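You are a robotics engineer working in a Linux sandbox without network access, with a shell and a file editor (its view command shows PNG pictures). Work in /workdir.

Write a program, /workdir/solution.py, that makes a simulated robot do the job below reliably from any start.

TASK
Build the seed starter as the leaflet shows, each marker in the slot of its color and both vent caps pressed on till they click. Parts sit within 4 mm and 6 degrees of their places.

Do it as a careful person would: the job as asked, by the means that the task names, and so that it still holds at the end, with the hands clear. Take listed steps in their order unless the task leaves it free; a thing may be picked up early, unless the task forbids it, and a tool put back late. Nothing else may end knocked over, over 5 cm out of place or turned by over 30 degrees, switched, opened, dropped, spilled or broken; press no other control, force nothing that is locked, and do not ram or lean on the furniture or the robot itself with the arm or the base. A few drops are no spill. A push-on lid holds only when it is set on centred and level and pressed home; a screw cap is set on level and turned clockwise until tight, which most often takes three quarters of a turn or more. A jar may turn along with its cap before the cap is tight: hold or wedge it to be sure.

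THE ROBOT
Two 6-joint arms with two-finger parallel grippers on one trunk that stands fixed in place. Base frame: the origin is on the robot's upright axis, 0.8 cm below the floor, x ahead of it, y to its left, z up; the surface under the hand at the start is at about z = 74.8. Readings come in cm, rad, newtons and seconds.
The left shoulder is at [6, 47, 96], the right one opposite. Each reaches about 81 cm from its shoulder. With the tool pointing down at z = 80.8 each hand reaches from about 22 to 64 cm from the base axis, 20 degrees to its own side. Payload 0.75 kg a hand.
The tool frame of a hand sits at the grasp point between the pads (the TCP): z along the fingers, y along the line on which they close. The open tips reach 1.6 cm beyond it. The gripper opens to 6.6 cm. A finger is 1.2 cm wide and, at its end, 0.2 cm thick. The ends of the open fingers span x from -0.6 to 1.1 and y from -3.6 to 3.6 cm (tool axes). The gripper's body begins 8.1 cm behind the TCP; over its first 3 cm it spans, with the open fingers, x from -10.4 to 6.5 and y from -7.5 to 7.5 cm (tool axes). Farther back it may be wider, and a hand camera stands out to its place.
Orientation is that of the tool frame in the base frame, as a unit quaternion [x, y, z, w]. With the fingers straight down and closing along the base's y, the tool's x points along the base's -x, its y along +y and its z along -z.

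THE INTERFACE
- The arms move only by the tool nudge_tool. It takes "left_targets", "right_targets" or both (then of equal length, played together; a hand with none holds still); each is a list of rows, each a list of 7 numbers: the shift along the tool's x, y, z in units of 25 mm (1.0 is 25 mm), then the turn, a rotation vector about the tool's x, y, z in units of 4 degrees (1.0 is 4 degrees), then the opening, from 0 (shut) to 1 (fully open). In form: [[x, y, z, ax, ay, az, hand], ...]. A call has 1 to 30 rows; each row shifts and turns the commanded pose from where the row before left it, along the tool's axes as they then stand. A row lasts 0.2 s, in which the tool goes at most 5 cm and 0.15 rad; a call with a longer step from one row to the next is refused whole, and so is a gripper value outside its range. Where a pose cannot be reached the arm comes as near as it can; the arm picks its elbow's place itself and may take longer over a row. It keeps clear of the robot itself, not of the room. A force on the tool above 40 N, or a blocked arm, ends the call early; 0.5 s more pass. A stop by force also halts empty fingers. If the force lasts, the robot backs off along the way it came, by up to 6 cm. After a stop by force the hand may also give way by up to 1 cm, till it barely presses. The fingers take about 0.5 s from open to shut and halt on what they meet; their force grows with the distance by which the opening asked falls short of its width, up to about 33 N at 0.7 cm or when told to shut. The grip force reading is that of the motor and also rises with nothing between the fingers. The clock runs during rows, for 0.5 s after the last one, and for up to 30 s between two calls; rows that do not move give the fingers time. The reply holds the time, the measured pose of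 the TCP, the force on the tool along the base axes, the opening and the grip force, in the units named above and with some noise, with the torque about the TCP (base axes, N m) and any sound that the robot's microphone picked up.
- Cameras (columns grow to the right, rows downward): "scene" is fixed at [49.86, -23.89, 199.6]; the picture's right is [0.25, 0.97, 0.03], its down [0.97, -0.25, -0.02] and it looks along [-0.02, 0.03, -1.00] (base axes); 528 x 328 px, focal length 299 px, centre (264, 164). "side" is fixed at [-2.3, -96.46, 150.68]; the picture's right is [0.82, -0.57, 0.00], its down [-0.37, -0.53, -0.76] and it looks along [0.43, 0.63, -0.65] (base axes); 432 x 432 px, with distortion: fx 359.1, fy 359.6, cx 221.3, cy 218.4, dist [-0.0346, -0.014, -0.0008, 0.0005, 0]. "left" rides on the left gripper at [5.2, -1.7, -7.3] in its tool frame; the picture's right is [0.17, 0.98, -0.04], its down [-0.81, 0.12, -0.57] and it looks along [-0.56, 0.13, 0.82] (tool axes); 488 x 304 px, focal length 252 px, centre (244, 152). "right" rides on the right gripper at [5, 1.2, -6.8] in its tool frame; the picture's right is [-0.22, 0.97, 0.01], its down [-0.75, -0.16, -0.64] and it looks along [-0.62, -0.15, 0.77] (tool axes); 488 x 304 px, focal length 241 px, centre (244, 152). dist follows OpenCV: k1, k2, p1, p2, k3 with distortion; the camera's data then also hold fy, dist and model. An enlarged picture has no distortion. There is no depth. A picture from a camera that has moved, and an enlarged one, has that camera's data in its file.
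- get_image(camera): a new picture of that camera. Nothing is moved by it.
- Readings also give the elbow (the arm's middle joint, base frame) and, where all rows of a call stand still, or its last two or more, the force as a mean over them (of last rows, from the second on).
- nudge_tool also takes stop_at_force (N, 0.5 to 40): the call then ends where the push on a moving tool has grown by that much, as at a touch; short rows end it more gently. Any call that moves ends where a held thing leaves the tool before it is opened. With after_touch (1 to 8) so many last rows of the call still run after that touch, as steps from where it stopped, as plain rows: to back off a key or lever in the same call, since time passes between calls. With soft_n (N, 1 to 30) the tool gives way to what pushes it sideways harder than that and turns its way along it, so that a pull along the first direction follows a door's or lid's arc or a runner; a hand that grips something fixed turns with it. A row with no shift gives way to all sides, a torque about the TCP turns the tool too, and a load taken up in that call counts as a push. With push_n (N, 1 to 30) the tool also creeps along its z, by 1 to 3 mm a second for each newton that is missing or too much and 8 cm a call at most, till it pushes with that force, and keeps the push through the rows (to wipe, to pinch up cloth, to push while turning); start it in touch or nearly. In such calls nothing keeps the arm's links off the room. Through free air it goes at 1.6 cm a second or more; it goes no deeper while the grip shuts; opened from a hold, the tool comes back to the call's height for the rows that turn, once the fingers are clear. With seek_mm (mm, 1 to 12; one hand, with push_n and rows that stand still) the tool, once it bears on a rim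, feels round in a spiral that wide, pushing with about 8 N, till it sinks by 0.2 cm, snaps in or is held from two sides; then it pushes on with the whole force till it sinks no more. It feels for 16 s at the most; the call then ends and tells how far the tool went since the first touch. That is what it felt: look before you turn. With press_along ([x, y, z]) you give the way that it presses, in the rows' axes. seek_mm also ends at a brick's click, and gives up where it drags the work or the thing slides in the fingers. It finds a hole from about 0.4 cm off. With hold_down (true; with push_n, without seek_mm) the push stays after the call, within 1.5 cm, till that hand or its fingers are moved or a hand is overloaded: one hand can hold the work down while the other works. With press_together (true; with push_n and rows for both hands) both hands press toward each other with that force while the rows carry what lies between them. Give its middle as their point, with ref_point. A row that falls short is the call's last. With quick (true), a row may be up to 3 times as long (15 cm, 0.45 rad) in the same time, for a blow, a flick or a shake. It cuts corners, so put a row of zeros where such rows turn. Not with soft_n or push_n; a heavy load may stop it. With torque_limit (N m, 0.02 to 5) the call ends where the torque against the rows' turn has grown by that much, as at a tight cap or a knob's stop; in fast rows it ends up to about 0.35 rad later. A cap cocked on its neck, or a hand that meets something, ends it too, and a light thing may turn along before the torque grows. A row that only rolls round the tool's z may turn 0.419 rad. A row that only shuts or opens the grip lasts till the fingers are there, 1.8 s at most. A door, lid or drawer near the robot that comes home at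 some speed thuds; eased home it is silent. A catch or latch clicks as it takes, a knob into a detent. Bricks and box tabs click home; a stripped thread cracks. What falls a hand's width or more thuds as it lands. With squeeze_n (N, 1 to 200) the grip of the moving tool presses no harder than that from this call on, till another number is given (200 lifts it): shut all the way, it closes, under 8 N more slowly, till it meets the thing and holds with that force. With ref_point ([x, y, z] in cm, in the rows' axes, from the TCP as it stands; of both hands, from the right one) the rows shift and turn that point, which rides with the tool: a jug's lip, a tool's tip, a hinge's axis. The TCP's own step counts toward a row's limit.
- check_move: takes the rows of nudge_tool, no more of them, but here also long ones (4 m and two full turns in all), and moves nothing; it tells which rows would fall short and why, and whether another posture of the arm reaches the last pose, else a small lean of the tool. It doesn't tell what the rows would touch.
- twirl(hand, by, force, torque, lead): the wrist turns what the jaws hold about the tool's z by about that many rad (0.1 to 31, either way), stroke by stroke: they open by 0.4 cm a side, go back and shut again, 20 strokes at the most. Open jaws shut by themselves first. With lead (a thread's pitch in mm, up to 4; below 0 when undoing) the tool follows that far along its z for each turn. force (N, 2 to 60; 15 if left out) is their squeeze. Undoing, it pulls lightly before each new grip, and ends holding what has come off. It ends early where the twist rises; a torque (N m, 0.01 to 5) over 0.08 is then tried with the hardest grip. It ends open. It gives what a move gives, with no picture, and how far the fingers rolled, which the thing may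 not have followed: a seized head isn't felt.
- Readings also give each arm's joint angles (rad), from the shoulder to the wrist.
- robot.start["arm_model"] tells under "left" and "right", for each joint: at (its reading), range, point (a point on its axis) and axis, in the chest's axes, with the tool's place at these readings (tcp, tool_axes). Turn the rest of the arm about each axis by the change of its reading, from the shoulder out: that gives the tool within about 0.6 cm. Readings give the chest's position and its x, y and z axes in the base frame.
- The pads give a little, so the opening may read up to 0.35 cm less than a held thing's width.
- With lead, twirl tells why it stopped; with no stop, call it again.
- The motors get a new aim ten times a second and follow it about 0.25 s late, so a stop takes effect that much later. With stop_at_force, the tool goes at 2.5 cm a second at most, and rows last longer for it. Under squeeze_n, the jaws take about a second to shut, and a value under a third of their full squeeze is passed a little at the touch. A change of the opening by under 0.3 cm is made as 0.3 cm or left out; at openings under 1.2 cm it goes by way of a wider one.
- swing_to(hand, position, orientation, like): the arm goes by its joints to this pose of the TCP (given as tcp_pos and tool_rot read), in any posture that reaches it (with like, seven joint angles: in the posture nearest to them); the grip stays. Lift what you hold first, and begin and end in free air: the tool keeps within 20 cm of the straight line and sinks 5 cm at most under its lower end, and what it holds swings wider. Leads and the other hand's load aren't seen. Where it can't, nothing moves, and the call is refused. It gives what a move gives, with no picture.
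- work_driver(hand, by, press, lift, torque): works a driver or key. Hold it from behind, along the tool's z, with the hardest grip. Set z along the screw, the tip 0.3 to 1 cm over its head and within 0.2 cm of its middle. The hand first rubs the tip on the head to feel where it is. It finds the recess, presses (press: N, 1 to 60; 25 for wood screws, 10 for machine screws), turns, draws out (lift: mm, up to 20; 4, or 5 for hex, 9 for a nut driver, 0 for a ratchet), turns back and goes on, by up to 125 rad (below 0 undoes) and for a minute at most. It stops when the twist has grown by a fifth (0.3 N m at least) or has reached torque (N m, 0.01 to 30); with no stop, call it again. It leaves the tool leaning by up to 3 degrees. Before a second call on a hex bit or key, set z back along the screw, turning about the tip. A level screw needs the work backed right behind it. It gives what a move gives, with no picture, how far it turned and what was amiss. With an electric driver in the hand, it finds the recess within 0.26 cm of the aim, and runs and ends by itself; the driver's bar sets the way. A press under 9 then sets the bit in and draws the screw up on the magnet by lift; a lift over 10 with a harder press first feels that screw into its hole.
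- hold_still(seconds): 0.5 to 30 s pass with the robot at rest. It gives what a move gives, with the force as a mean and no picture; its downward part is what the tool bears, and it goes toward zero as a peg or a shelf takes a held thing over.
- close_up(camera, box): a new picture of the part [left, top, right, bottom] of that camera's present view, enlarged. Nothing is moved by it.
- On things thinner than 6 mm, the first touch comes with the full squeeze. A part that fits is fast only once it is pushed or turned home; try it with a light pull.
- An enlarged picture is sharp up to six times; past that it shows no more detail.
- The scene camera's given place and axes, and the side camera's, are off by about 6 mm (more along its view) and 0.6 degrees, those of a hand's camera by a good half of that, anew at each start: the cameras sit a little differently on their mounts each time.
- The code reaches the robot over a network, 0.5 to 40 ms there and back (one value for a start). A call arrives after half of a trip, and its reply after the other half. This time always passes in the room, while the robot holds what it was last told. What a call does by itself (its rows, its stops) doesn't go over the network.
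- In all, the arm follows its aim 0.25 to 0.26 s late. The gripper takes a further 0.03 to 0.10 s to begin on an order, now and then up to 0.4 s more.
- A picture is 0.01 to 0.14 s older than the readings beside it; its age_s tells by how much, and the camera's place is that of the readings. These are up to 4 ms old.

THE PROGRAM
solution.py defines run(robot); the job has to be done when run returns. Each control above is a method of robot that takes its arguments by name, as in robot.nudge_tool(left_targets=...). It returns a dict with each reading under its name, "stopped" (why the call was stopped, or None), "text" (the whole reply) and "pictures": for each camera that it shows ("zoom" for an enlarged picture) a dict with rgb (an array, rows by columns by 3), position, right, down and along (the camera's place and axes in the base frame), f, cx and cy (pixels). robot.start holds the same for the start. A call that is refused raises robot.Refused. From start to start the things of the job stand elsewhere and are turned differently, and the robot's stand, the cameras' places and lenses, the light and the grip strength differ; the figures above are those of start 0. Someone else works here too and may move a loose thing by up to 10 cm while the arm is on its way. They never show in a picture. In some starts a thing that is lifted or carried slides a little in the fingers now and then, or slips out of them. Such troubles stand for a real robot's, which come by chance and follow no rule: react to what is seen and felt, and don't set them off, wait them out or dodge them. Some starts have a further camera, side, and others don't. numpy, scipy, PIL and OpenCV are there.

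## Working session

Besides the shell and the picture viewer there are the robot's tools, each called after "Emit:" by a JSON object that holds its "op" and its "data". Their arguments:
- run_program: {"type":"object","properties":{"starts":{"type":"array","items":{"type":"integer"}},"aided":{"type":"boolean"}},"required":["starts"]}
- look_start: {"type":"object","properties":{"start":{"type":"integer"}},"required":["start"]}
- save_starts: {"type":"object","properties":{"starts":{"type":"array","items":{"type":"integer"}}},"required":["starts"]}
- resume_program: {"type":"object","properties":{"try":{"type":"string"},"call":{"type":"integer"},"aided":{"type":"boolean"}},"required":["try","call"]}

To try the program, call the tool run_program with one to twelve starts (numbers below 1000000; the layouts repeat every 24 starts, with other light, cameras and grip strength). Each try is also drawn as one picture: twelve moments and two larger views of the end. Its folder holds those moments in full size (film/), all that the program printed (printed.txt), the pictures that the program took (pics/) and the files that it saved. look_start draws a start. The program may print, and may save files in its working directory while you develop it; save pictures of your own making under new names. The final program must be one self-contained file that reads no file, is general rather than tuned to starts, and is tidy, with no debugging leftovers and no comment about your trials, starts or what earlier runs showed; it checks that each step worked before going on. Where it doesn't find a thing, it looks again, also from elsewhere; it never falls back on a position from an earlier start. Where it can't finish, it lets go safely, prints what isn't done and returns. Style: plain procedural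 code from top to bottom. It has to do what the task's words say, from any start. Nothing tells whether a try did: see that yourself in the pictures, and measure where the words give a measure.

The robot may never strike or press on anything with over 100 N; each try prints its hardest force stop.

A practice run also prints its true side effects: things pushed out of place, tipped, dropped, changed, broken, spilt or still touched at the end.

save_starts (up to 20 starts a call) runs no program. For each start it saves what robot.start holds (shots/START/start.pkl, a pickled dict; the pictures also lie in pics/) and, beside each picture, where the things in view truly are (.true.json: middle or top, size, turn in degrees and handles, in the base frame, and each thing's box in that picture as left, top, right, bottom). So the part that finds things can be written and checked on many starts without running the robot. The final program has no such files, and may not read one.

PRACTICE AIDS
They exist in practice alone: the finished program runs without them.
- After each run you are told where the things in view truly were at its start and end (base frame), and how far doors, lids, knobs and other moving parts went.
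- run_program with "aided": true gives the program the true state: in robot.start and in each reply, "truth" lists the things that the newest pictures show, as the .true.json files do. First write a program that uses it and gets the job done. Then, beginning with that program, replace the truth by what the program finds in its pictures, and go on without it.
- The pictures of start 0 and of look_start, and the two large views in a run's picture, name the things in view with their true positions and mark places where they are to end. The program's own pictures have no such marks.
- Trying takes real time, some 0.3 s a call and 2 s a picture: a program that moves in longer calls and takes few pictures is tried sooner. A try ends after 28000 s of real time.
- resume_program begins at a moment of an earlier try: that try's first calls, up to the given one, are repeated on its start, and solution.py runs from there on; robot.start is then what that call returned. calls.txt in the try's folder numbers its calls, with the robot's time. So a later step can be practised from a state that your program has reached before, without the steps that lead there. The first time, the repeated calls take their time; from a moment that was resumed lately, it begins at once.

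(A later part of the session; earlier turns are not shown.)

```bash
cd /workdir && cat src/a_motion.py src/b_shapes.py
```

```text
"""Builds the seed starter: legs, deck, pots, markers, dome and vent caps go onto the reservoir in that order.

Lengths are in cm, angles in rad; a pose is a 4 x 4 matrix in the base frame unless said otherwise.
"""
import itertools
import re

import cv2
import numpy as np
from scipy.optimize import least_squares, linear_sum_assignment
from scipy.spatial.transform import Rotation

# ---------------------------------------------------------------- poses

UP = np.array([0.0, 0.0, 1.0])


def unit(v):
    v = np.asarray(v, float)
    return v / (np.linalg.norm(v, axis=-1, keepdims=True) + 1e-12)


def size(v):
    return np.linalg.norm(v, axis=-1)


def wrap(angle, period=2 * np.pi):
    return (angle + period / 2) % period - period / 2


def pose(shift=(0, 0, 0), turn=(0, 0, 0)):
    T = np.eye(4)
    T[:3, :3] = cv2.Rodrigues(np.array(turn, float))[0]
    T[:3, 3] = shift
    return T


def swivel(angle, axis=2):
    """Poses turned about one axis, as many as there are angles."""
    T = np.tile(np.eye(4), np.shape(angle) + (1, 1))
    i, j = (axis + 1) % 3, (axis + 2) % 3
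    T[..., i, i] = T[..., j, j] = np.cos(angle)
    T[..., j, i], T[..., i, j] = np.sin(angle), -np.sin(angle)
    return T


def flat(x, y, z, yaw=0.0):
    x, y, z, yaw = np.broadcast_arrays(x, y, z, yaw)
    T = swivel(yaw)
    T[..., :3, 3] = np.stack([x, y, z], -1)
    return T


def inv(T):
    return np.linalg.inv(T)


def carry(T, points):
    return np.asarray(points, float) @ T[:3, :3].T + T[:3, 3]


def carry_all(poses, points):
    return points @ np.swapaxes(poses[..., :3, :3], -1, -2) + poses[..., None, :3, 3]


def turn_of(T):
    return Rotation.from_matrix(T[..., :3, :3]).as_rotvec()


def twist(T):
    return np.concatenate([T[..., :3, 3], turn_of(T)], -1)


def yaw_of(T):
    return np.arctan2(T[1, 0] - T[0, 1], T[0, 0] + T[1, 1])


def tilt_of(T):
    return np.arccos(np.clip(T[..., 2, 2], -1, 1))


def apart(a, b):
    """How far two poses differ, in cm at the edge of a large part."""
    return size(twist(inv(a) @ b) * [1, 1, 1, 12, 12, 12])


def raised(T, height):
    return flat(0, 0, height) @ T


def hand_pose(point, yaw, lean=0.0):
    """Tool pose with level jaws; the fingers point down and, by lean, toward the heading yaw."""
    return flat(*point, yaw) @ swivel(np.pi - lean, 1)


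# ---------------------------------------------------------------- arms

# Angles of an arm: heading, slope of the upper arm, bend of the elbow, roll, pitch and spin of the hand.
LOWEST = np.array([-2.6, -1.2, 0.3, -2.3, 0.17, -2.85])
HIGHEST = np.array([2.6, 1.412, 2.7, 2.3, 2.1, 2.85])
# How far an arm may be from its readings: joint offsets, sag, shift of the shoulder, shift and turn of the tool.
ARM_DOUBT = np.array([0.03] * 5 + [0.1] + [0.02] * 4 + [0.3] * 3 + [0.15] * 3 + [0.01] * 3)
FULL_OPENING = 6.6


def make_arm(robot, side):
    model = robot.start["arm_model"][side]
    shoulder, elbow, wrist = np.array(model["point"])[[1, 3, 5]]
    arm = {"robot": robot, "side": side, "shoulder": shoulder + robot.start["chest position"],
           "links": size([elbow - shoulder, wrist - elbow, model["tcp"] - wrist]),
           "errors": np.zeros(len(ARM_DOUBT)), "play": np.array([5, 14, 8, 2, 2, 5]) / 1000,
           "opening": FULL_OPENING, "load": None, "hold": None, "gauge": 0.0, "parked": False, "direction": 0,
           "sounds": [], "failures": []}
    take_readings(arm, robot.start)
    arm["aim"] = arm["q"]
    return arm


def forward(arm, q):
    upper, fore, hand = (pose(length * UP) for length in arm["links"])
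    q = np.moveaxis(q, -1, 0)
    return (pose(arm["shoulder"]) @ swivel(q[0]) @ swivel(q[1], 1) @ upper @ swivel(q[2], 1) @ fore
            @ swivel(q[3]) @ swivel(q[4], 1) @ hand @ swivel(q[5]))


def inverse(arm, T, least_bend=0.0):
    """Angles for tool poses, elbow up. Out of reach, the arm points toward the pose with the least bend."""
    upper, fore, hand = arm["links"]
    x, y, z = np.moveaxis(T[..., :3, 3] - hand * T[..., :3, 2] - arm["shoulder"], -1, 0)
    heading = np.arctan2(y, x)
    bend = np.arccos(np.clip((x * x + y * y + z * z - upper ** 2 - fore ** 2) / (2 * upper * fore), -1, np.cos(least_bend)))
    slope = np.arctan2(np.hypot(x, y), z) - np.arctan2(fore * np.sin(bend), upper + fore * np.cos(bend))
    M = swivel(-slope - bend, 1) @ swivel(-heading) @ T
    return np.stack([heading, slope, bend, np.arctan2(M[..., 1, 2], M[..., 0, 2]), tilt_of(M),
                     np.arctan2(M[..., 2, 1], -M[..., 2, 0])], -1)


def burden(q):
    """The pull of gravity on each joint, 1 at its worst."""
    _, slope, bend, roll, pitch, _ = np.moveaxis(q, -1, 0)
    out, rise = np.sin(slope + bend), np.cos(slope + bend)
    return np.stack([0 * out, 0.6 * np.sin(slope) + 0.4 * out, out, -out * np.sin(roll) * np.sin(pitch),
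                     out * np.cos(roll) * np.cos(pitch) + rise * np.sin(pitch), 0 * out], -1)


def joint_errors(q, errors):
    return errors[:6] + burden(q) * np.r_[0, errors[6:10], 0]


def tool_at(arm, q=None, errors=None):
    """Where the tool truly is when the motors read q."""
    q, errors = arm["q"] if q is None else q, arm["errors"] if errors is None else errors
    return pose(errors[10:13]) @ forward(arm, q + joint_errors(q, errors)) @ pose(errors[13:16], errors[16:19])


def angles_for(arm, T, least_bend=0.0):
    errors = arm["errors"]
    q = inverse(arm, pose(-errors[10:13]) @ T @ inv(pose(errors[13:16], errors[16:19])), least_bend)
    return q - joint_errors(q - joint_errors(q, errors), errors)


def lead(arm, q, direction):
    """How far the motors' aim has to run ahead of joints that are to move in the given directions."""
    load = burden(q)
    return load * [0, -0.026, -0.006, 0, 0, 0] + direction * arm["play"] * np.where(np.arange(6) == 1, load / 0.85, 1)


def take_readings(arm, reply):
    side = arm["side"]
    arm["q"] = inverse(arm, pose(reply[side + "_tcp_pos"], Rotation.from_quat(reply[side + "_tool_rot"]).as_rotvec()))
    arm["width"] = reply[side + "_width"]
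    arm["force"] = np.array(reply.get(side + "_mean force", reply[side + "_force"]))


def send(arm, aims, **options):
    """Lead the motors' aim through these angles, one row each. Tells whether all rows ran."""
    rows, last = [], forward(arm, arm["aim"])
    for T in forward(arm, np.array(aims)):
        step = twist(inv(last) @ T)
        for left in range(int(max(size(step[:3]) / 4.9, size(step[3:]) / 0.145)) + 1, 0, -1):
            step = twist(inv(last) @ T) / left
            rows.append([*(step[:3] / 2.5).tolist(), *(np.degrees(step[3:]) / 4).tolist(), float(arm["opening"] / FULL_OPENING)])
            last = last @ pose(step[:3], step[3:])
    arm["parked"] = False
    for first in range(0, len(rows), 30):
        reply = arm["robot"].nudge_tool(**{arm["side"] + "_targets": rows[first:first + 30]}, **options)
        take_readings(arm, reply)
        arm["sounds"] += re.findall(r"\b(?:snap|click|pop)\b", "".join(re.findall("heard.*", reply["text"])))
        if reply["stopped"] or "out of reach" in reply["text"] or "push_n" in options:
            arm["aim"], arm["direction"] = arm["q"] + lead(arm, arm["q"], 0), 0
            return False
    arm["aim"] = aims[-1]
    return True


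def follow(arm, path, touching=False, start=None):
    """Take the joints through a path of angles, allowing for their friction. A miss in free air corrects later aims."""
    at, aims = arm["q"] if start is None else start, []
    for q in path:
        moving = abs(q - at) > 0.0015
        arm["direction"], at = np.where(moving, np.sign(q - at), arm["direction"]), np.where(moving, q, at)
        aims.append(q + lead(arm, q, arm["direction"]))
    done = send(arm, aims + aims[-1:])
    if done and not touching:
        miss = arm["q"] - path[-1]
        arm["aim"] = arm["aim"] + 0.6 * miss / max(1, abs(miss).max() / 0.025)
    return done


def line(start, goal, count=12):
    shares = np.linspace(0, 1, count)[:, None]
    poses = np.tile(start, (count, 1, 1))
    poses[:, :3, :3] = start[:3, :3] @ Rotation.from_rotvec(shares * turn_of(inv(start) @ goal)).as_matrix()
    poses[:, :3, 3] += shares * (goal[:3, 3] - start[:3, 3])
    return poses


def paced(arm, poses, stride):
    """Angles, row by row, that pass through the poses at up to stride cm a row with a gentle start and end."""
    angles = np.clip(angles_for(arm, poses, LOWEST[2]), LOWEST - 0.1, HIGHEST + 0.03)
    steps = twist(inv(poses[:-1]) @ poses[1:])
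    run = np.r_[0, np.cumsum(np.maximum(size(steps[:, :3]), 30 * np.maximum(size(steps[:, 3:]), 0.6 * abs(np.diff(angles, axis=0)).max(1))))]
    speeds = [1.0]
    while sum(speeds) * stride / 3 < run[-1]:
        count = len(speeds) + 1
        speeds = [min(k + 1, count - k, 3) for k in range(count)]
    at = np.cumsum(speeds) / sum(speeds) * run[-1]
    return list(np.column_stack([np.interp(at, run, column) for column in angles.T]))


def glide(arm, *goals, stride=1.5, touching=False):
    """Move the tool in straight lines from goal to goal."""
    stops = [tool_at(arm), *goals]
    return follow(arm, [q for a, b in zip(stops, stops[1:]) for q in paced(arm, line(a, b), stride)], touching)


def settle(arm, goal, tolerance=0.2):
    for _ in range(3):
        miss = twist(inv(goal) @ tool_at(arm))
        if (size(miss[:3]) < tolerance and size(miss[3:]) < tolerance / 8) or arm["force"][2] > 18:
            break
        glide(arm, goal)


def shift(arm, *steps, stride=0.4):
    """Move on by these steps without turning, which is the finest motion that the arm has."""
    tool, aims = tool_at(arm), []
    start = pose(-forward(arm, angles_for(arm, tool))[:3, 3]) @ forward(arm, arm["aim"])
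    for step in steps:
        count = int(size(step) / stride) + 1
        for _ in range(count):
            tool = pose(step / count) @ tool
            aims.append(inverse(arm, pose(forward(arm, angles_for(arm, tool))[:3, 3]) @ start))
        aims.append(aims[-1])
    return send(arm, aims)


def jaw_width(arm):
    return arm["gauge"] if arm["load"] else arm["width"]


def set_grip(arm, opening, squeeze=200):
    arm["opening"] = min(opening, FULL_OPENING)
    send(arm, [arm["aim"]] * 4, squeeze_n=squeeze)


def measure_play(arm):
    """Rock all joints to and fro to learn how much motion their friction swallows."""
    middle, lags = arm["aim"], []
    for direction in (1, -1, 1):
        send(arm, [middle + direction * 0.01 * k for k in (1, 2, 3, 4, 4)])
        lags.append(arm["aim"] - arm["q"])
    expected = lead(arm, middle, 1) - lead(arm, middle, -1)
    arm["play"][:3] *= np.clip(((lags[0] + lags[2]) / 2 - lags[1]) / expected, 0.5, 1.8)[:3]


# ---------------------------------------------------------------- the parts, as convex pieces

# A tone is a colour to compare with, and how much lightness counts in that. For the tone "any", every edge counts.
TONES = {
    "pale": ((190, 215, 255), 0.0), "white": ((255, 255, 255), 1.0), "dark": ((0, 0, 0), 1.0),
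    "bright": ((900, 850, 600), 1.0), "green": ((0, 110, 45), 0.0), "clay": ((200, 55, 25), 0.2),
    "red": ((200, 0, 5), 0.0), "yellow": ((225, 210, 0), 0.0), "lime": ((30, 190, 15), 0.0),
    "orange": ((250, 110, 0), 0.0), "pink": ((255, 180, 245), 1.0), "blue": ((20, 90, 240), 0.0),
}
COLOURS = ("red", "yellow", "lime", "orange", "pink", "blue")
SOCKETS = [(x, y) for x in (-10.78, 10.78) for y in (-3.6, 3.6)]
HOLES = [(x, y) for y in (3.6, -3.6) for x in (-6.8, 0.0, 6.8)]
SLOTS = [(x, y) for y in (7.18, -7.18) for x in (-6.8, 0.0, 6.8)]
RINGS = [(-7.5, 0.0), (7.5, 0.0)]
RACK_PITCH, RACK_FLOOR = 4.2, 0.8


def piece(corners, tone, rank=1, facing=None, through=0):
    """A piece hides edges of no higher rank (rank 0 hides none); with facing, only seen from that side.

    With through, the piece is one mouth of a hole and shows only inside the piece that many places on.
    """
    return {"corners": np.asarray(corners, float), "tone": tone, "rank": rank, "facing": facing, "through": through}


def moved(shape, T, scale=1.0):
    return [dict(part, corners=carry(T, part["corners"] * scale),
                 facing=None if part["facing"] is None else T[:3, :3] @ part["facing"]) for part in shape]


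def shiny(shape):
    """Seen from near by, pale parts mirror their surroundings, so that only their outline tells."""
    return [dict(part, tone="any") if part["tone"] == "pale" else part for part in shape if part["tone"] != "white"]


def above(shape, level):
    return [dict(part, corners=np.maximum(part["corners"], [-np.inf, -np.inf, level])) for part in shape]


def lathe(*profile):
    angles = np.linspace(0, 2 * np.pi, 36, endpoint=False)
    return np.array([(r * np.cos(a), r * np.sin(a), z) for r, z in profile for a in angles])


def block(half_x, half_y, heights, x=0.0, y=0.0, rounding=0.0):
    corners = []
    for sx, sy, z in itertools.product((1, -1), (1, -1), heights):
        for a in np.linspace(0, np.pi / 2, 4 if rounding else 1):
            corners.append((x + sx * (half_x - rounding + rounding * np.cos(a)), y + sy * (half_y - rounding + rounding * np.sin(a)), z))
        corners += [(x + sx * u, y + sy * half_y, z) for u in np.arange(1.2, half_x - 1.5, 2.4)]
        corners += [(x + sx * half_x, y + sy * v, z) for v in np.arange(1.2, half_y - 1.5, 2.4)]
    return np.array(corners)


def finger_shape(width, length=5.6):
    tip = np.array([(x, width / 2 + y, 1.6) for x in (-0.2, 0.82) for y in (0.045, 0.22)])
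    taper = np.array([(x, y, -1) for x in (-0.4, 0.17) for y in (0.119, 0.53)])
    return [piece(np.vstack([tip, tip + length * taper]) * [1, side, 1], "dark") for side in (1, -1)]


def socket_shape():
    return [piece(lathe((1.15, 1.74)), "bright"), piece(lathe((0.76, 1.65)), "dark", 2)]


def hole_shape():
    return [piece(lathe((2.37, 0.0)), "any", 0, through=1), piece(lathe((2.37, 0.5)), "any", 0, through=-1)]


def slot_shape(colour):
    return [piece(block(2.21, 0.61, [0.5]), colour), piece(block(0.96, 0.5, [0.5, 1.68], rounding=0.08), colour),
            piece(block(0.655, 0.2, [1.68]), "dark", 2)]


def ring_shape():
    return [piece(lathe((1.1, 7.25), (1.1, 8.05)), "green"),
            piece(lathe((0.84, 7.25)), "pale", 2, through=1), piece(lathe((0.84, 8.05)), "pale", 2, through=-1)]


def spread(shapes, places):
    return [part for shape, (x, y) in zip(shapes, places) for part in moved(shape, flat(x, y, 0))]


def reservoir_shape():
    outline = np.vstack([block(12.7, 9.2, [0], rounding=1.0), block(13.02, 9.53, [2.45], rounding=1.3), block(12.85, 9.36, [2.8], rounding=1.15)])
    walls = [piece(block(0.1, 9.0, [1.0, 2.85], x=side * 12.4), None, 3, (side, 0, 0)) for side in (1, -1)]
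    walls += [piece(block(12.5, 0.1, [1.0, 2.85], y=side * 8.9), None, 3, (0, side, 0)) for side in (1, -1)]
    return [piece(outline, "green", 0), piece(block(9.2, 7.0, [0.32]), "white", 0)] + walls + spread([socket_shape()] * 4, SOCKETS)


def deck_shape():
    return ([piece(block(12.5, 9.0, [0, 1.1]), "dark", 0), piece(block(2.5, 0.4, [0.5, 2.6]), None, 3)]
            + spread([hole_shape()] * 6, HOLES) + spread(map(slot_shape, COLOURS), SLOTS))


def dome_shape():
    handle = np.vstack([block(2.17, 0.75, [7.35, 9.3], rounding=0.3), block(1.97, 0.55, [7.25, 9.5], rounding=0.15)])
    return [piece(handle, "green"), piece(block(12.0, 8.5, [0, 7.05], rounding=0.6), "pale", 0)] + spread([ring_shape()] * 2, RINGS)


def leg_shape():
    return [piece(lathe((0.65, 0), (0.7, 0.05), (0.7, 3.95), (0.65, 4.0)), "pale"), piece(lathe((0.42, 3.7), (0.42, 4.6), (0.15, 5.2)), "pale")]


def pot_shape():
    return [piece(lathe((1.84, 0), (2.28, 4.85)), "clay"), piece(lathe((2.5, 4.85), (2.5, 6.2)), "clay"),
            piece(lathe((2.33, 5.65)), "dark", 2, through=1), piece(lathe((2.33, 6.2)), "dark", 2, through=-1)]


def marker_shape(colour):
    return [piece(block(0.6, 0.15, [0, 3.6]), colour), piece(block(1.5, 0.15, [3.4, 5.6]), colour)]


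def cap_shape():
    return [piece(lathe((1.55, 0), (1.55, 1.17), (1.35, 1.37)), "pale"), piece(lathe((1.48, 1.3)), "white", 2)]


def shape_of(world, thing):
    makers = {"reservoir": reservoir_shape, "deck": deck_shape, "dome": dome_shape, "leg": leg_shape, "pot": pot_shape, "cap": cap_shape}
    shape = marker_shape(thing["colour"]) if thing["kind"] == "marker" else makers[thing["kind"]]()
    return moved(shape, np.eye(4), world["scale"])


# The room that each part takes up, as convex lumps.
LUMPS = {
    "reservoir": [block(12.7, 9.2, [0, 0.3])] + [block(0.3, 9.4, [0, 2.8], x=x) for x in (-12.7, 12.7)]
    + [block(12.9, 0.3, [0, 2.8], y=y) for y in (-9.2, 9.2)] + [lathe((1.15, 0), (1.15, 1.74)) + (x, y, 0) for x, y in SOCKETS],
    "deck": [block(12.5, 9.0, [0, 0.5]), block(2.5, 0.4, [0, 2.6])] + [block(0.96, 0.5, [0, 1.68], x, y) for x, y in SLOTS],
    "dome": [block(12.0, 8.5, [0, 7.25]), block(2.2, 0.75, [7.25, 9.5])],
    "rack": [block(12.8, 2.2, [0, 0.8]), block(11.8, 0.8, [0, 2.3])],
    "leg": [lathe((0.7, 0), (0.7, 4.0), (0.2, 5.2))[::6]],
    "pot": [lathe((1.85, 0), (2.5, 4.8), (2.5, 6.2))[::3]],
    "marker": [np.vstack([block(0.6, 0.15, [0]), block(1.5, 0.15, [3.4, 5.6])])],
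    "cap": [lathe((1.55, 0), (1.55, 1.37))[::4]],
}
# The ways in which a small part can rest on a level top, about its middle: standing first.
RESTS = {
    "leg": [np.eye(4), pose((-2.4, 0, 0.7), (0, np.pi / 2, 0))],
    "pot": [np.eye(4), pose((-3.3, 0, 1.83), (0, np.pi / 2 - 0.135, 0))],
    "cap": [np.eye(4)],
}
SLANTS = {"pot": [pose((-3.3 * np.sin(tilt), 0, tilt - 0.5), (0, tilt, 0)) for tilt in (0.35, 0.7, 1.05)]}


def sized(world, T):
    """A pose within a part, for the size that the parts have."""
    return flat(*T[:3, 3] * (world["scale"] - 1)) @ T
```

Emit:
{"op": "run_program", "data": {"starts": [69,70,71,72,73,75]}}

```text
start 69: the program ran to its end; ended at 983 s after 642 calls; force stops 0; side effects: none; picture: runs/036_start69/film.png
truly, at the start (base frame, cm): water reservoir middle [44.8, -1.4, 75.7], turned -86.0 degrees; deck leg middle [57.1, -4.5, 76.8], turned -62.0 degrees; deck leg middle [34.1, -12.4, 76.8], turned -37.0 degrees; deck leg middle [32.2, -19.3, 76.8], turned 94.0 degrees; deck leg middle [44.4, -29.9, 76.8], turned 140.0 degrees; pot deck middle [52.9, 36.3, 75.6], turned 45.0 degrees; sown pot middle [28.3, 12.5, 77.3], turned 79.0 degrees; tomato marker middle [35.0, -35.5, 77.7], turned -74.0 degrees; sown pot middle [25.5, 33.8, 77.3], turned 89.0 degrees; squash marker middle [31.7, -24.1, 77.7], turned -74.0 degrees; sown pot middle [22.3, 42.8, 77.3], turned 61.0 degrees; basil marker middle [37.0, -43.2, 77.7], turned -74.0 degrees; sown pot middle [28.5, 20.7, 77.3], turned -94.0 degrees; carrot marker middle [32.8, -27.9, 77.7], turned -74.0 degrees; sown pot middle [37.0, 21.6, 77.3], turned 110.0 degrees; radish marker middle [35.9, -39.4, 77.7], turned -74.0 degrees
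truly, at the end (base frame, cm): water reservoir middle [42.1, -2.8, 75.7], turned -96.0 degrees; deck leg middle [46.5, 7.0, 77.2], turned -51.0 degrees; deck leg middle [39.8, 7.6, 77.2], turned -32.0 degrees; deck leg middle [44.4, -13.3, 77.2], turned 116.0 degrees; deck leg middle [37.6, -12.6, 77.2], turned 165.0 degrees; pot deck middle [42.1, -2.7, 79.7], turned -96.0 degrees; sown pot middle [44.8, -9.3, 77.6], turned 40.0 degrees; tomato marker middle [49.3, 3.0, 81.6], turned -96.0 degrees; sown pot middle [45.7, -2.9, 77.7], turned -175.0 degrees; squash marker middle [48.6, -3.4, 81.6], turned -96.0 degrees; sown pot middle [38.6, -2.4, 77.6], turned -107.0 degrees; basil marker middle [48.2, -9.8, 81.6], turned 85.0 degrees; sown pot middle [46.2, 3.3, 77.6], turned -101.0 degrees; carrot marker middle [35.8, 4.4, 81.6], turned -96.0 degrees; sown pot middle [37.9, -8.9, 77.6], turned 57.0 degrees; radish marker middle [35.3, -2.0, 81.6], turned -95.0 degrees
Not built in: 1 x marker, 1 x dome, 2 x cap

start 70: the program ran to its end; ended at 1076 s after 708 calls; force stops 0; side effects: none; picture: runs/036_start70/film.png
truly, at the start (base frame, cm): water reservoir middle [46.6, -7.1, 76.4], turned 179.0 degrees; deck leg middle [34.3, 7.9, 77.5], turned -126.0 degrees; deck leg middle [43.0, -43.7, 77.5], turned 71.0 degrees; deck leg middle [32.0, -22.1, 77.5], turned 167.0 degrees; deck leg middle [46.8, -28.6, 77.5], turned -133.0 degrees; pot deck middle [55.3, 25.3, 76.2], turned -91.0 degrees; sown pot middle [45.2, 8.2, 77.9], turned -80.0 degrees; tomato marker middle [38.4, -32.6, 78.4], turned -94.0 degrees; sown pot middle [32.9, 23.0, 77.9], turned 136.0 degrees; squash marker middle [39.2, -20.2, 78.4], turned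 -94.0 degrees; sown pot middle [30.9, 30.6, 77.9], turned 75.0 degrees; basil marker middle [37.5, -40.9, 78.4], turned -94.0 degrees; sown pot middle [47.4, 47.2, 77.9], turned -43.0 degrees; carrot marker middle [38.9, -24.4, 78.4], turned -94.0 degrees; sown pot middle [41.4, 25.9, 77.9], turned -91.0 degrees; radish marker middle [37.8, -36.8, 78.4], turned -94.0 degrees
truly, at the end (base frame, cm): water reservoir middle [40.9, -7.6, 76.4], turned 178.0 degrees; deck leg middle [51.6, -4.3, 77.8], turned -145.0 degrees; deck leg middle [30.1, -10.8, 77.8], turned 72.0 degrees; deck leg middle [30.3, -3.7, 77.8], turned 132.0 degrees; deck leg middle [51.4, -11.4, 77.8], turned -155.0 degrees; pot deck middle [41.0, -7.5, 80.5], turned 178.0 degrees; sown pot middle [47.8, -11.1, 78.4], turned -83.0 degrees; tomato marker middle [47.5, -14.6, 82.5], turned -2.0 degrees; sown pot middle [34.3, -3.8, 78.3], turned 133.0 degrees; squash marker middle [40.8, -14.4, 82.5], turned 178.0 degrees; sown pot middle [47.8, -4.0, 78.3], turned -65.0 degrees; basil marker middle [34.1, -14.2, 82.5], turned 178.0 degrees; sown pot middle [41.0, -3.9, 78.3], turned -119.0 degrees; carrot marker middle [47.8, -0.8, 82.5], turned 178.0 degrees; sown pot middle [41.1, -10.9, 78.4], turned -83.0 degrees; radish marker middle [41.2, -0.6, 82.5], turned 178.0 degrees
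The seed starter is built.

start 71: the program ran to its end; ended at 1331 s after 856 calls; force stops 0; side effects: none; picture: runs/036_start71/film.png
truly, at the start (base frame, cm): water reservoir middle [47.9, -6.3, 75.7], turned -73.0 degrees; deck leg middle [31.0, -11.3, 76.7], turned 14.0 degrees; deck leg middle [64.5, -20.8, 76.7], turned 66.0 degrees; deck leg middle [60.5, -23.8, 76.7], turned 4.0 degrees; deck leg middle [36.3, -21.8, 76.7], turned -172.0 degrees; pot deck middle [65.6, 28.2, 75.5], turned -86.0 degrees; sown pot middle [46.9, 18.0, 77.2], turned 72.0 degrees; tomato marker middle [35.4, -37.4, 77.6], turned -108.0 degrees; sown pot middle [47.2, 27.9, 77.2], turned 21.0 degrees; squash marker middle [39.1, -26.1, 77.6], turned -108.0 degrees; sown pot middle [30.1, 23.5, 77.2], turned 88.0 degrees; basil marker middle [32.7, -44.8, 77.6], turned -108.0 degrees; sown pot middle [32.1, 15.4, 77.2], turned 174.0 degrees; carrot marker middle [37.8, -29.9, 77.6], turned -108.0 degrees; sown pot middle [32.8, -0.7, 77.2], turned 68.0 degrees; radish marker middle [33.9, -41.1, 77.6], turned -108.0 degrees
truly, at the end (base frame, cm): water reservoir middle [44.8, -4.1, 75.6], turned -107.0 degrees; deck leg middle [51.0, 4.6, 77.1], turned -8.0 degrees; deck leg middle [44.6, 6.6, 77.1], turned 100.0 degrees; deck leg middle [38.6, -12.8, 77.1], turned 28.0 degrees; deck leg middle [45.0, -14.8, 77.1], turned -116.0 degrees; pot deck middle [44.9, -4.0, 79.6], turned -107.0 degrees; sown pot middle [50.2, 1.1, 77.5], turned 64.0 degrees; tomato marker middle [53.5, 0.1, 81.5], turned -107.0 degrees; sown pot middle [43.5, 3.0, 77.5], turned -1.0 degrees; squash marker middle [51.6, -6.0, 81.5], turned -107.0 degrees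; sown pot middle [41.7, -3.1, 77.5], turned 46.0 degrees; basil marker middle [49.7, -12.2, 81.5], turned -107.0 degrees; sown pot middle [46.4, -11.1, 77.5], turned 118.0 degrees; carrot marker middle [40.5, 4.0, 81.5], turned -107.0 degrees; sown pot middle [48.3, -5.0, 77.5], turned 46.0 degrees; radish marker middle [38.2, -2.0, 81.5], turned -107.0 degrees
The seed starter is built.

start 72: the program ran to its end; ended at 1247 s after 767 calls; force stops 0; side effects: none; picture: runs/036_start72/film.png
truly, at the start (base frame, cm): water reservoir middle [50.7, -18.1, 76.4], turned 83.0 degrees; deck leg middle [49.6, -38.1, 77.5], turned 176.0 degrees; deck leg middle [30.3, -63.7, 77.5], turned -38.0 degrees; deck leg middle [20.7, -38.3, 77.5], turned -16.0 degrees; deck leg middle [32.1, -26.0, 77.5], turned -179.0 degrees; pot deck middle [66.4, 16.3, 76.2], turned -112.0 degrees; sown pot middle [30.2, -6.6, 78.0], turned 16.0 degrees; tomato marker middle [27.5, -47.6, 78.5], turned -90.0 degrees; sown pot middle [51.8, 29.6, 78.0], turned 41.0 degrees; squash marker middle [27.4, -34.6, 78.5], turned -90.0 degrees; sown pot middle [38.5, 0.7, 78.0], turned 3.0 degrees; basil marker middle [27.2, -56.2, 78.5], turned -90.0 degrees; sown pot middle [29.8, -17.4, 78.0], turned -32.0 degrees; carrot marker middle [27.5, -39.0, 78.5], turned -90.0 degrees; sown pot middle [43.5, 18.4, 78.0], turned 70.0 degrees; radish marker middle [27.2, -51.9, 78.5], turned -90.0 degrees
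truly, at the end (base frame, cm): water reservoir middle [37.5, -7.2, 76.4], turned 72.0 degrees; deck leg middle [37.4, 4.5, 77.9], turned -119.0 degrees; deck leg middle [30.4, -16.6, 77.9], turned -46.0 degrees; deck leg middle [44.5, 2.2, 77.9], turned -99.0 degrees; deck leg middle [37.5, -18.9, 77.9], turned -155.0 degrees; pot deck middle [37.5, -7.1, 80.7], turned -108.0 degrees; sown pot middle [38.9, -14.9, 78.4], turned 27.0 degrees; tomato marker middle [46.5, -2.8, 82.7], turned -108.0 degrees; sown pot middle [31.9, -12.9, 78.5], turned 9.0 degrees; squash marker middle [44.7, -9.5, 82.7], turned -108.0 degrees; sown pot middle [43.2, -1.7, 78.4], turned -33.0 degrees; basil marker middle [42.1, -15.9, 82.7], turned 72.0 degrees; sown pot middle [41.0, -8.4, 78.4], turned -7.0 degrees; carrot marker middle [32.4, 1.9, 82.7], turned -108.0 degrees; sown pot middle [34.1, -6.2, 78.5], turned 45.0 degrees; radish marker middle [30.2, -4.7, 82.7], turned 72.0 degrees
The seed starter is built.

start 73: the program ran to its end; ended at 1031 s after 635 calls; force stops 0; side effects: none; picture: runs/036_start73/film.png
truly, at the start (base frame, cm): water reservoir middle [55.4, -1.9, 75.2], turned 21.0 degrees; deck leg middle [45.5, -17.0, 76.2], turned -149.0 degrees; deck leg middle [38.4, -14.7, 76.2], turned -141.0 degrees; deck leg middle [39.0, -39.8, 76.2], turned -147.0 degrees; deck leg middle [38.0, -32.1, 76.2], turned -177.0 degrees; pot deck middle [64.5, 32.2, 75.0], turned -69.0 degrees; sown pot middle [33.6, 25.9, 76.7], turned 4.0 degrees; tomato marker middle [44.8, -36.7, 77.2], turned -69.0 degrees; sown pot middle [47.1, 26.7, 76.7], turned -57.0 degrees; squash marker middle [40.5, -25.6, 77.2], turned -69.0 degrees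; sown pot middle [29.0, 38.0, 76.7], turned -142.0 degrees; basil marker middle [47.4, -44.2, 77.2], turned -69.0 degrees; sown pot middle [48.4, 17.0, 76.7], turned 171.0 degrees; carrot marker middle [41.9, -29.3, 77.2], turned -69.0 degrees; sown pot middle [36.5, 14.7, 76.7], turned -12.0 degrees; radish marker middle [45.9, -40.5, 77.2], turned -69.0 degrees
truly, at the end (base frame, cm): water reservoir middle [45.6, -1.3, 75.2], turned 52.0 degrees; deck leg middle [54.6, 4.7, 76.6], turned 169.0 degrees; deck leg middle [41.9, -11.4, 76.6], turned -156.0 degrees; deck leg middle [36.5, -7.2, 76.6], turned -46.0 degrees; deck leg middle [49.2, 8.9, 76.6], turned -101.0 degrees; pot deck middle [45.5, -1.4, 79.2], turned -128.0 degrees; sown pot middle [46.8, 6.0, 77.1], turned 23.0 degrees; tomato marker middle [54.9, -0.5, 81.0], turned 52.0 degrees; sown pot middle [52.1, 1.6, 77.1], turned -119.0 degrees; squash marker middle [39.9, -25.9, 77.2], turned -68.0 degrees; sown pot middle [44.3, -8.8, 77.1], turned 115.0 degrees; basil marker middle [47.2, -44.4, 77.2], turned -68.0 degrees; sown pot middle [48.1, -3.5, 77.1], turned 172.0 degrees; carrot marker middle [43.9, -28.6, 74.9], turned -69.0 degrees; sown pot middle [42.9, 0.8, 77.1], turned -20.0 degrees; radish marker middle [45.8, -40.8, 77.2], turned -68.0 degrees
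Not built in: 5 x marker, 1 x dome, 2 x cap

start 75: the program ran to its end; ended at 1316 s after 707 calls; force stops 0; side effects: none; picture: runs/036_start75/film.png
truly, at the start (base frame, cm): water reservoir middle [44.9, -0.3, 75.5], turned -88.0 degrees; deck leg middle [64.9, 1.1, 76.6], turned 59.0 degrees; deck leg middle [36.6, -28.3, 76.6], turned -8.0 degrees; deck leg middle [38.9, -18.1, 76.6], turned 126.0 degrees; deck leg middle [56.4, -34.1, 76.6], turned -105.0 degrees; pot deck middle [47.9, 32.6, 75.3], turned -84.0 degrees; sown pot middle [29.7, 5.2, 77.1], turned 78.0 degrees; tomato marker middle [49.1, -33.6, 77.6], turned -99.0 degrees; sown pot middle [32.7, 19.1, 77.1], turned -87.0 degrees; squash marker middle [51.0, -21.1, 77.6], turned -99.0 degrees; sown pot middle [25.8, 38.5, 77.1], turned 17.0 degrees; basil marker middle [47.6, -41.9, 77.6], turned -99.0 degrees; sown pot middle [60.2, 15.5, 77.1], turned 73.0 degrees; carrot marker middle [50.4, -25.2, 77.6], turned -99.0 degrees; sown pot middle [26.5, 27.7, 77.1], turned -105.0 degrees; radish marker middle [48.2, -37.8, 77.6], turned -99.0 degrees
truly, at the end (base frame, cm): water reservoir middle [42.2, -2.6, 75.5], turned -108.0 degrees; deck leg middle [49.0, 6.7, 77.0], turned -9.0 degrees; deck leg middle [42.1, 8.9, 77.0], turned 81.0 degrees; deck leg middle [42.3, -14.0, 77.0], turned 135.0 degrees; deck leg middle [35.4, -11.8, 77.0], turned -63.0 degrees; pot deck middle [42.3, -2.7, 79.7], turned -108.0 degrees; sown pot middle [47.9, 2.7, 77.5], turned 81.0 degrees; tomato marker middle [49.1, -33.6, 77.6], turned -99.0 degrees; sown pot middle [41.0, 4.7, 77.5], turned -63.0 degrees; squash marker middle [51.0, -21.1, 77.6], turned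 -99.0 degrees; sown pot middle [39.2, -3.1, 80.9], turned 14.0 degrees; basil marker middle [47.6, -41.9, 77.6], turned -99.0 degrees; sown pot middle [45.9, -3.9, 77.5], turned 63.0 degrees; carrot marker middle [50.4, -25.2, 77.6], turned -99.0 degrees; sown pot middle [36.6, -8.3, 77.5], turned -171.0 degrees; radish marker middle [48.2, -37.8, 77.6], turned -99.0 degrees
Not built in: 2 x pot, 6 x marker, 1 x dome, 2 x cap
```

```bash
cd /workdir && ./s 036
```

```text
69: | | | legR> resR> | legR.f legR.f legR.f legR.f | decL. | potL.f potL. potL. potL. potL. potR. | redRs. yelR. oraRs. limR. pinRs. bluR[PICK!@528] | bluR[PICK!@543] | bluR[PICK!@555] | bluR[PICK!@575] | bluR[PICK!@590] | bluR[PICK!@610] | bluR[PICK!@625] | bluR[PICK!@640] 1074s Not built in: 1 x marker, 1 x dome, 2 x cap
70: | | | resL>[PICK!@78] | legR.f legR.f legR.f legR.f | decL. | potL. potL. potL. potL.f potL. potR. | oraR. pinR.[unseated@412].[unseated@428]. limR. bluRs. redR.. yelR. | domR. | capR..ppp(snap)p capL..ppp(snap)p 1263s The seed starter is built.
71: | | | resR> | legL. legR.f legR.f legR.f | decL.f | potR. potR. potL. potL.f potL.f[place!@350] | potL. potL. | redR... yelR. limR. oraR.. pinRs. bluR. | domR[SLIP@630] | domR[SLIP@652] | domR[SLIP@678][place!@678] | domRss. | | | capL.f..(snap)p capR.f.p(snap)p 1697s The seed starter is built.
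72: | | | | potR>s potL> potR> capL> resR> | legR.f legR. legR.f legR.f | decL. | potL.f potL. potL[SLIP@358] | potL. potL. potR. potR. | redR. bluR. pinR. limR.. oraR. yelRs. | domRs. | capL..ppp(snap)p capR.f.pp(snap)p 1458s The seed starter is built.
73: | | | legR> capR> resR> | legR> legR.f legR.f[reach@220] legR[PICK!@228] | legR.f legR.fff | decL. | potL. potL. potL. potL.f potL. potL. | redR. oraR[PICK!@528] | oraR[PICK!@543] | oraR[PICK!@558] | oraR[PICK!@573] | oraR[PICK!@588] | oraR[PICK!@603] | oraR[PICK!@618] | oraR[PICK!@633] 1164s Not built in: 5 x marker, 1 x dome, 2 x cap
75: | | | legL> capR> capL> resR> | legR.f legR.ff legR.f legL.f | decL. | potL. potL[SLIP@320][place!@320] | potL. potL[PICK!@358] | potR[PICK!@371] |21 potL. potL[nohome@427][nohome@446].ff[place!@471] |21 potL[PICK!@484] |20 potL[nohome@511][nohome@535].f.f.f.f.f.ff.f.ff.ff[place!@652] |21 potL>[PICK!@673] |20 potL. 1836s Not built in: 2 x pot, 6 x marker, 1 x dome, 2 x cap
```

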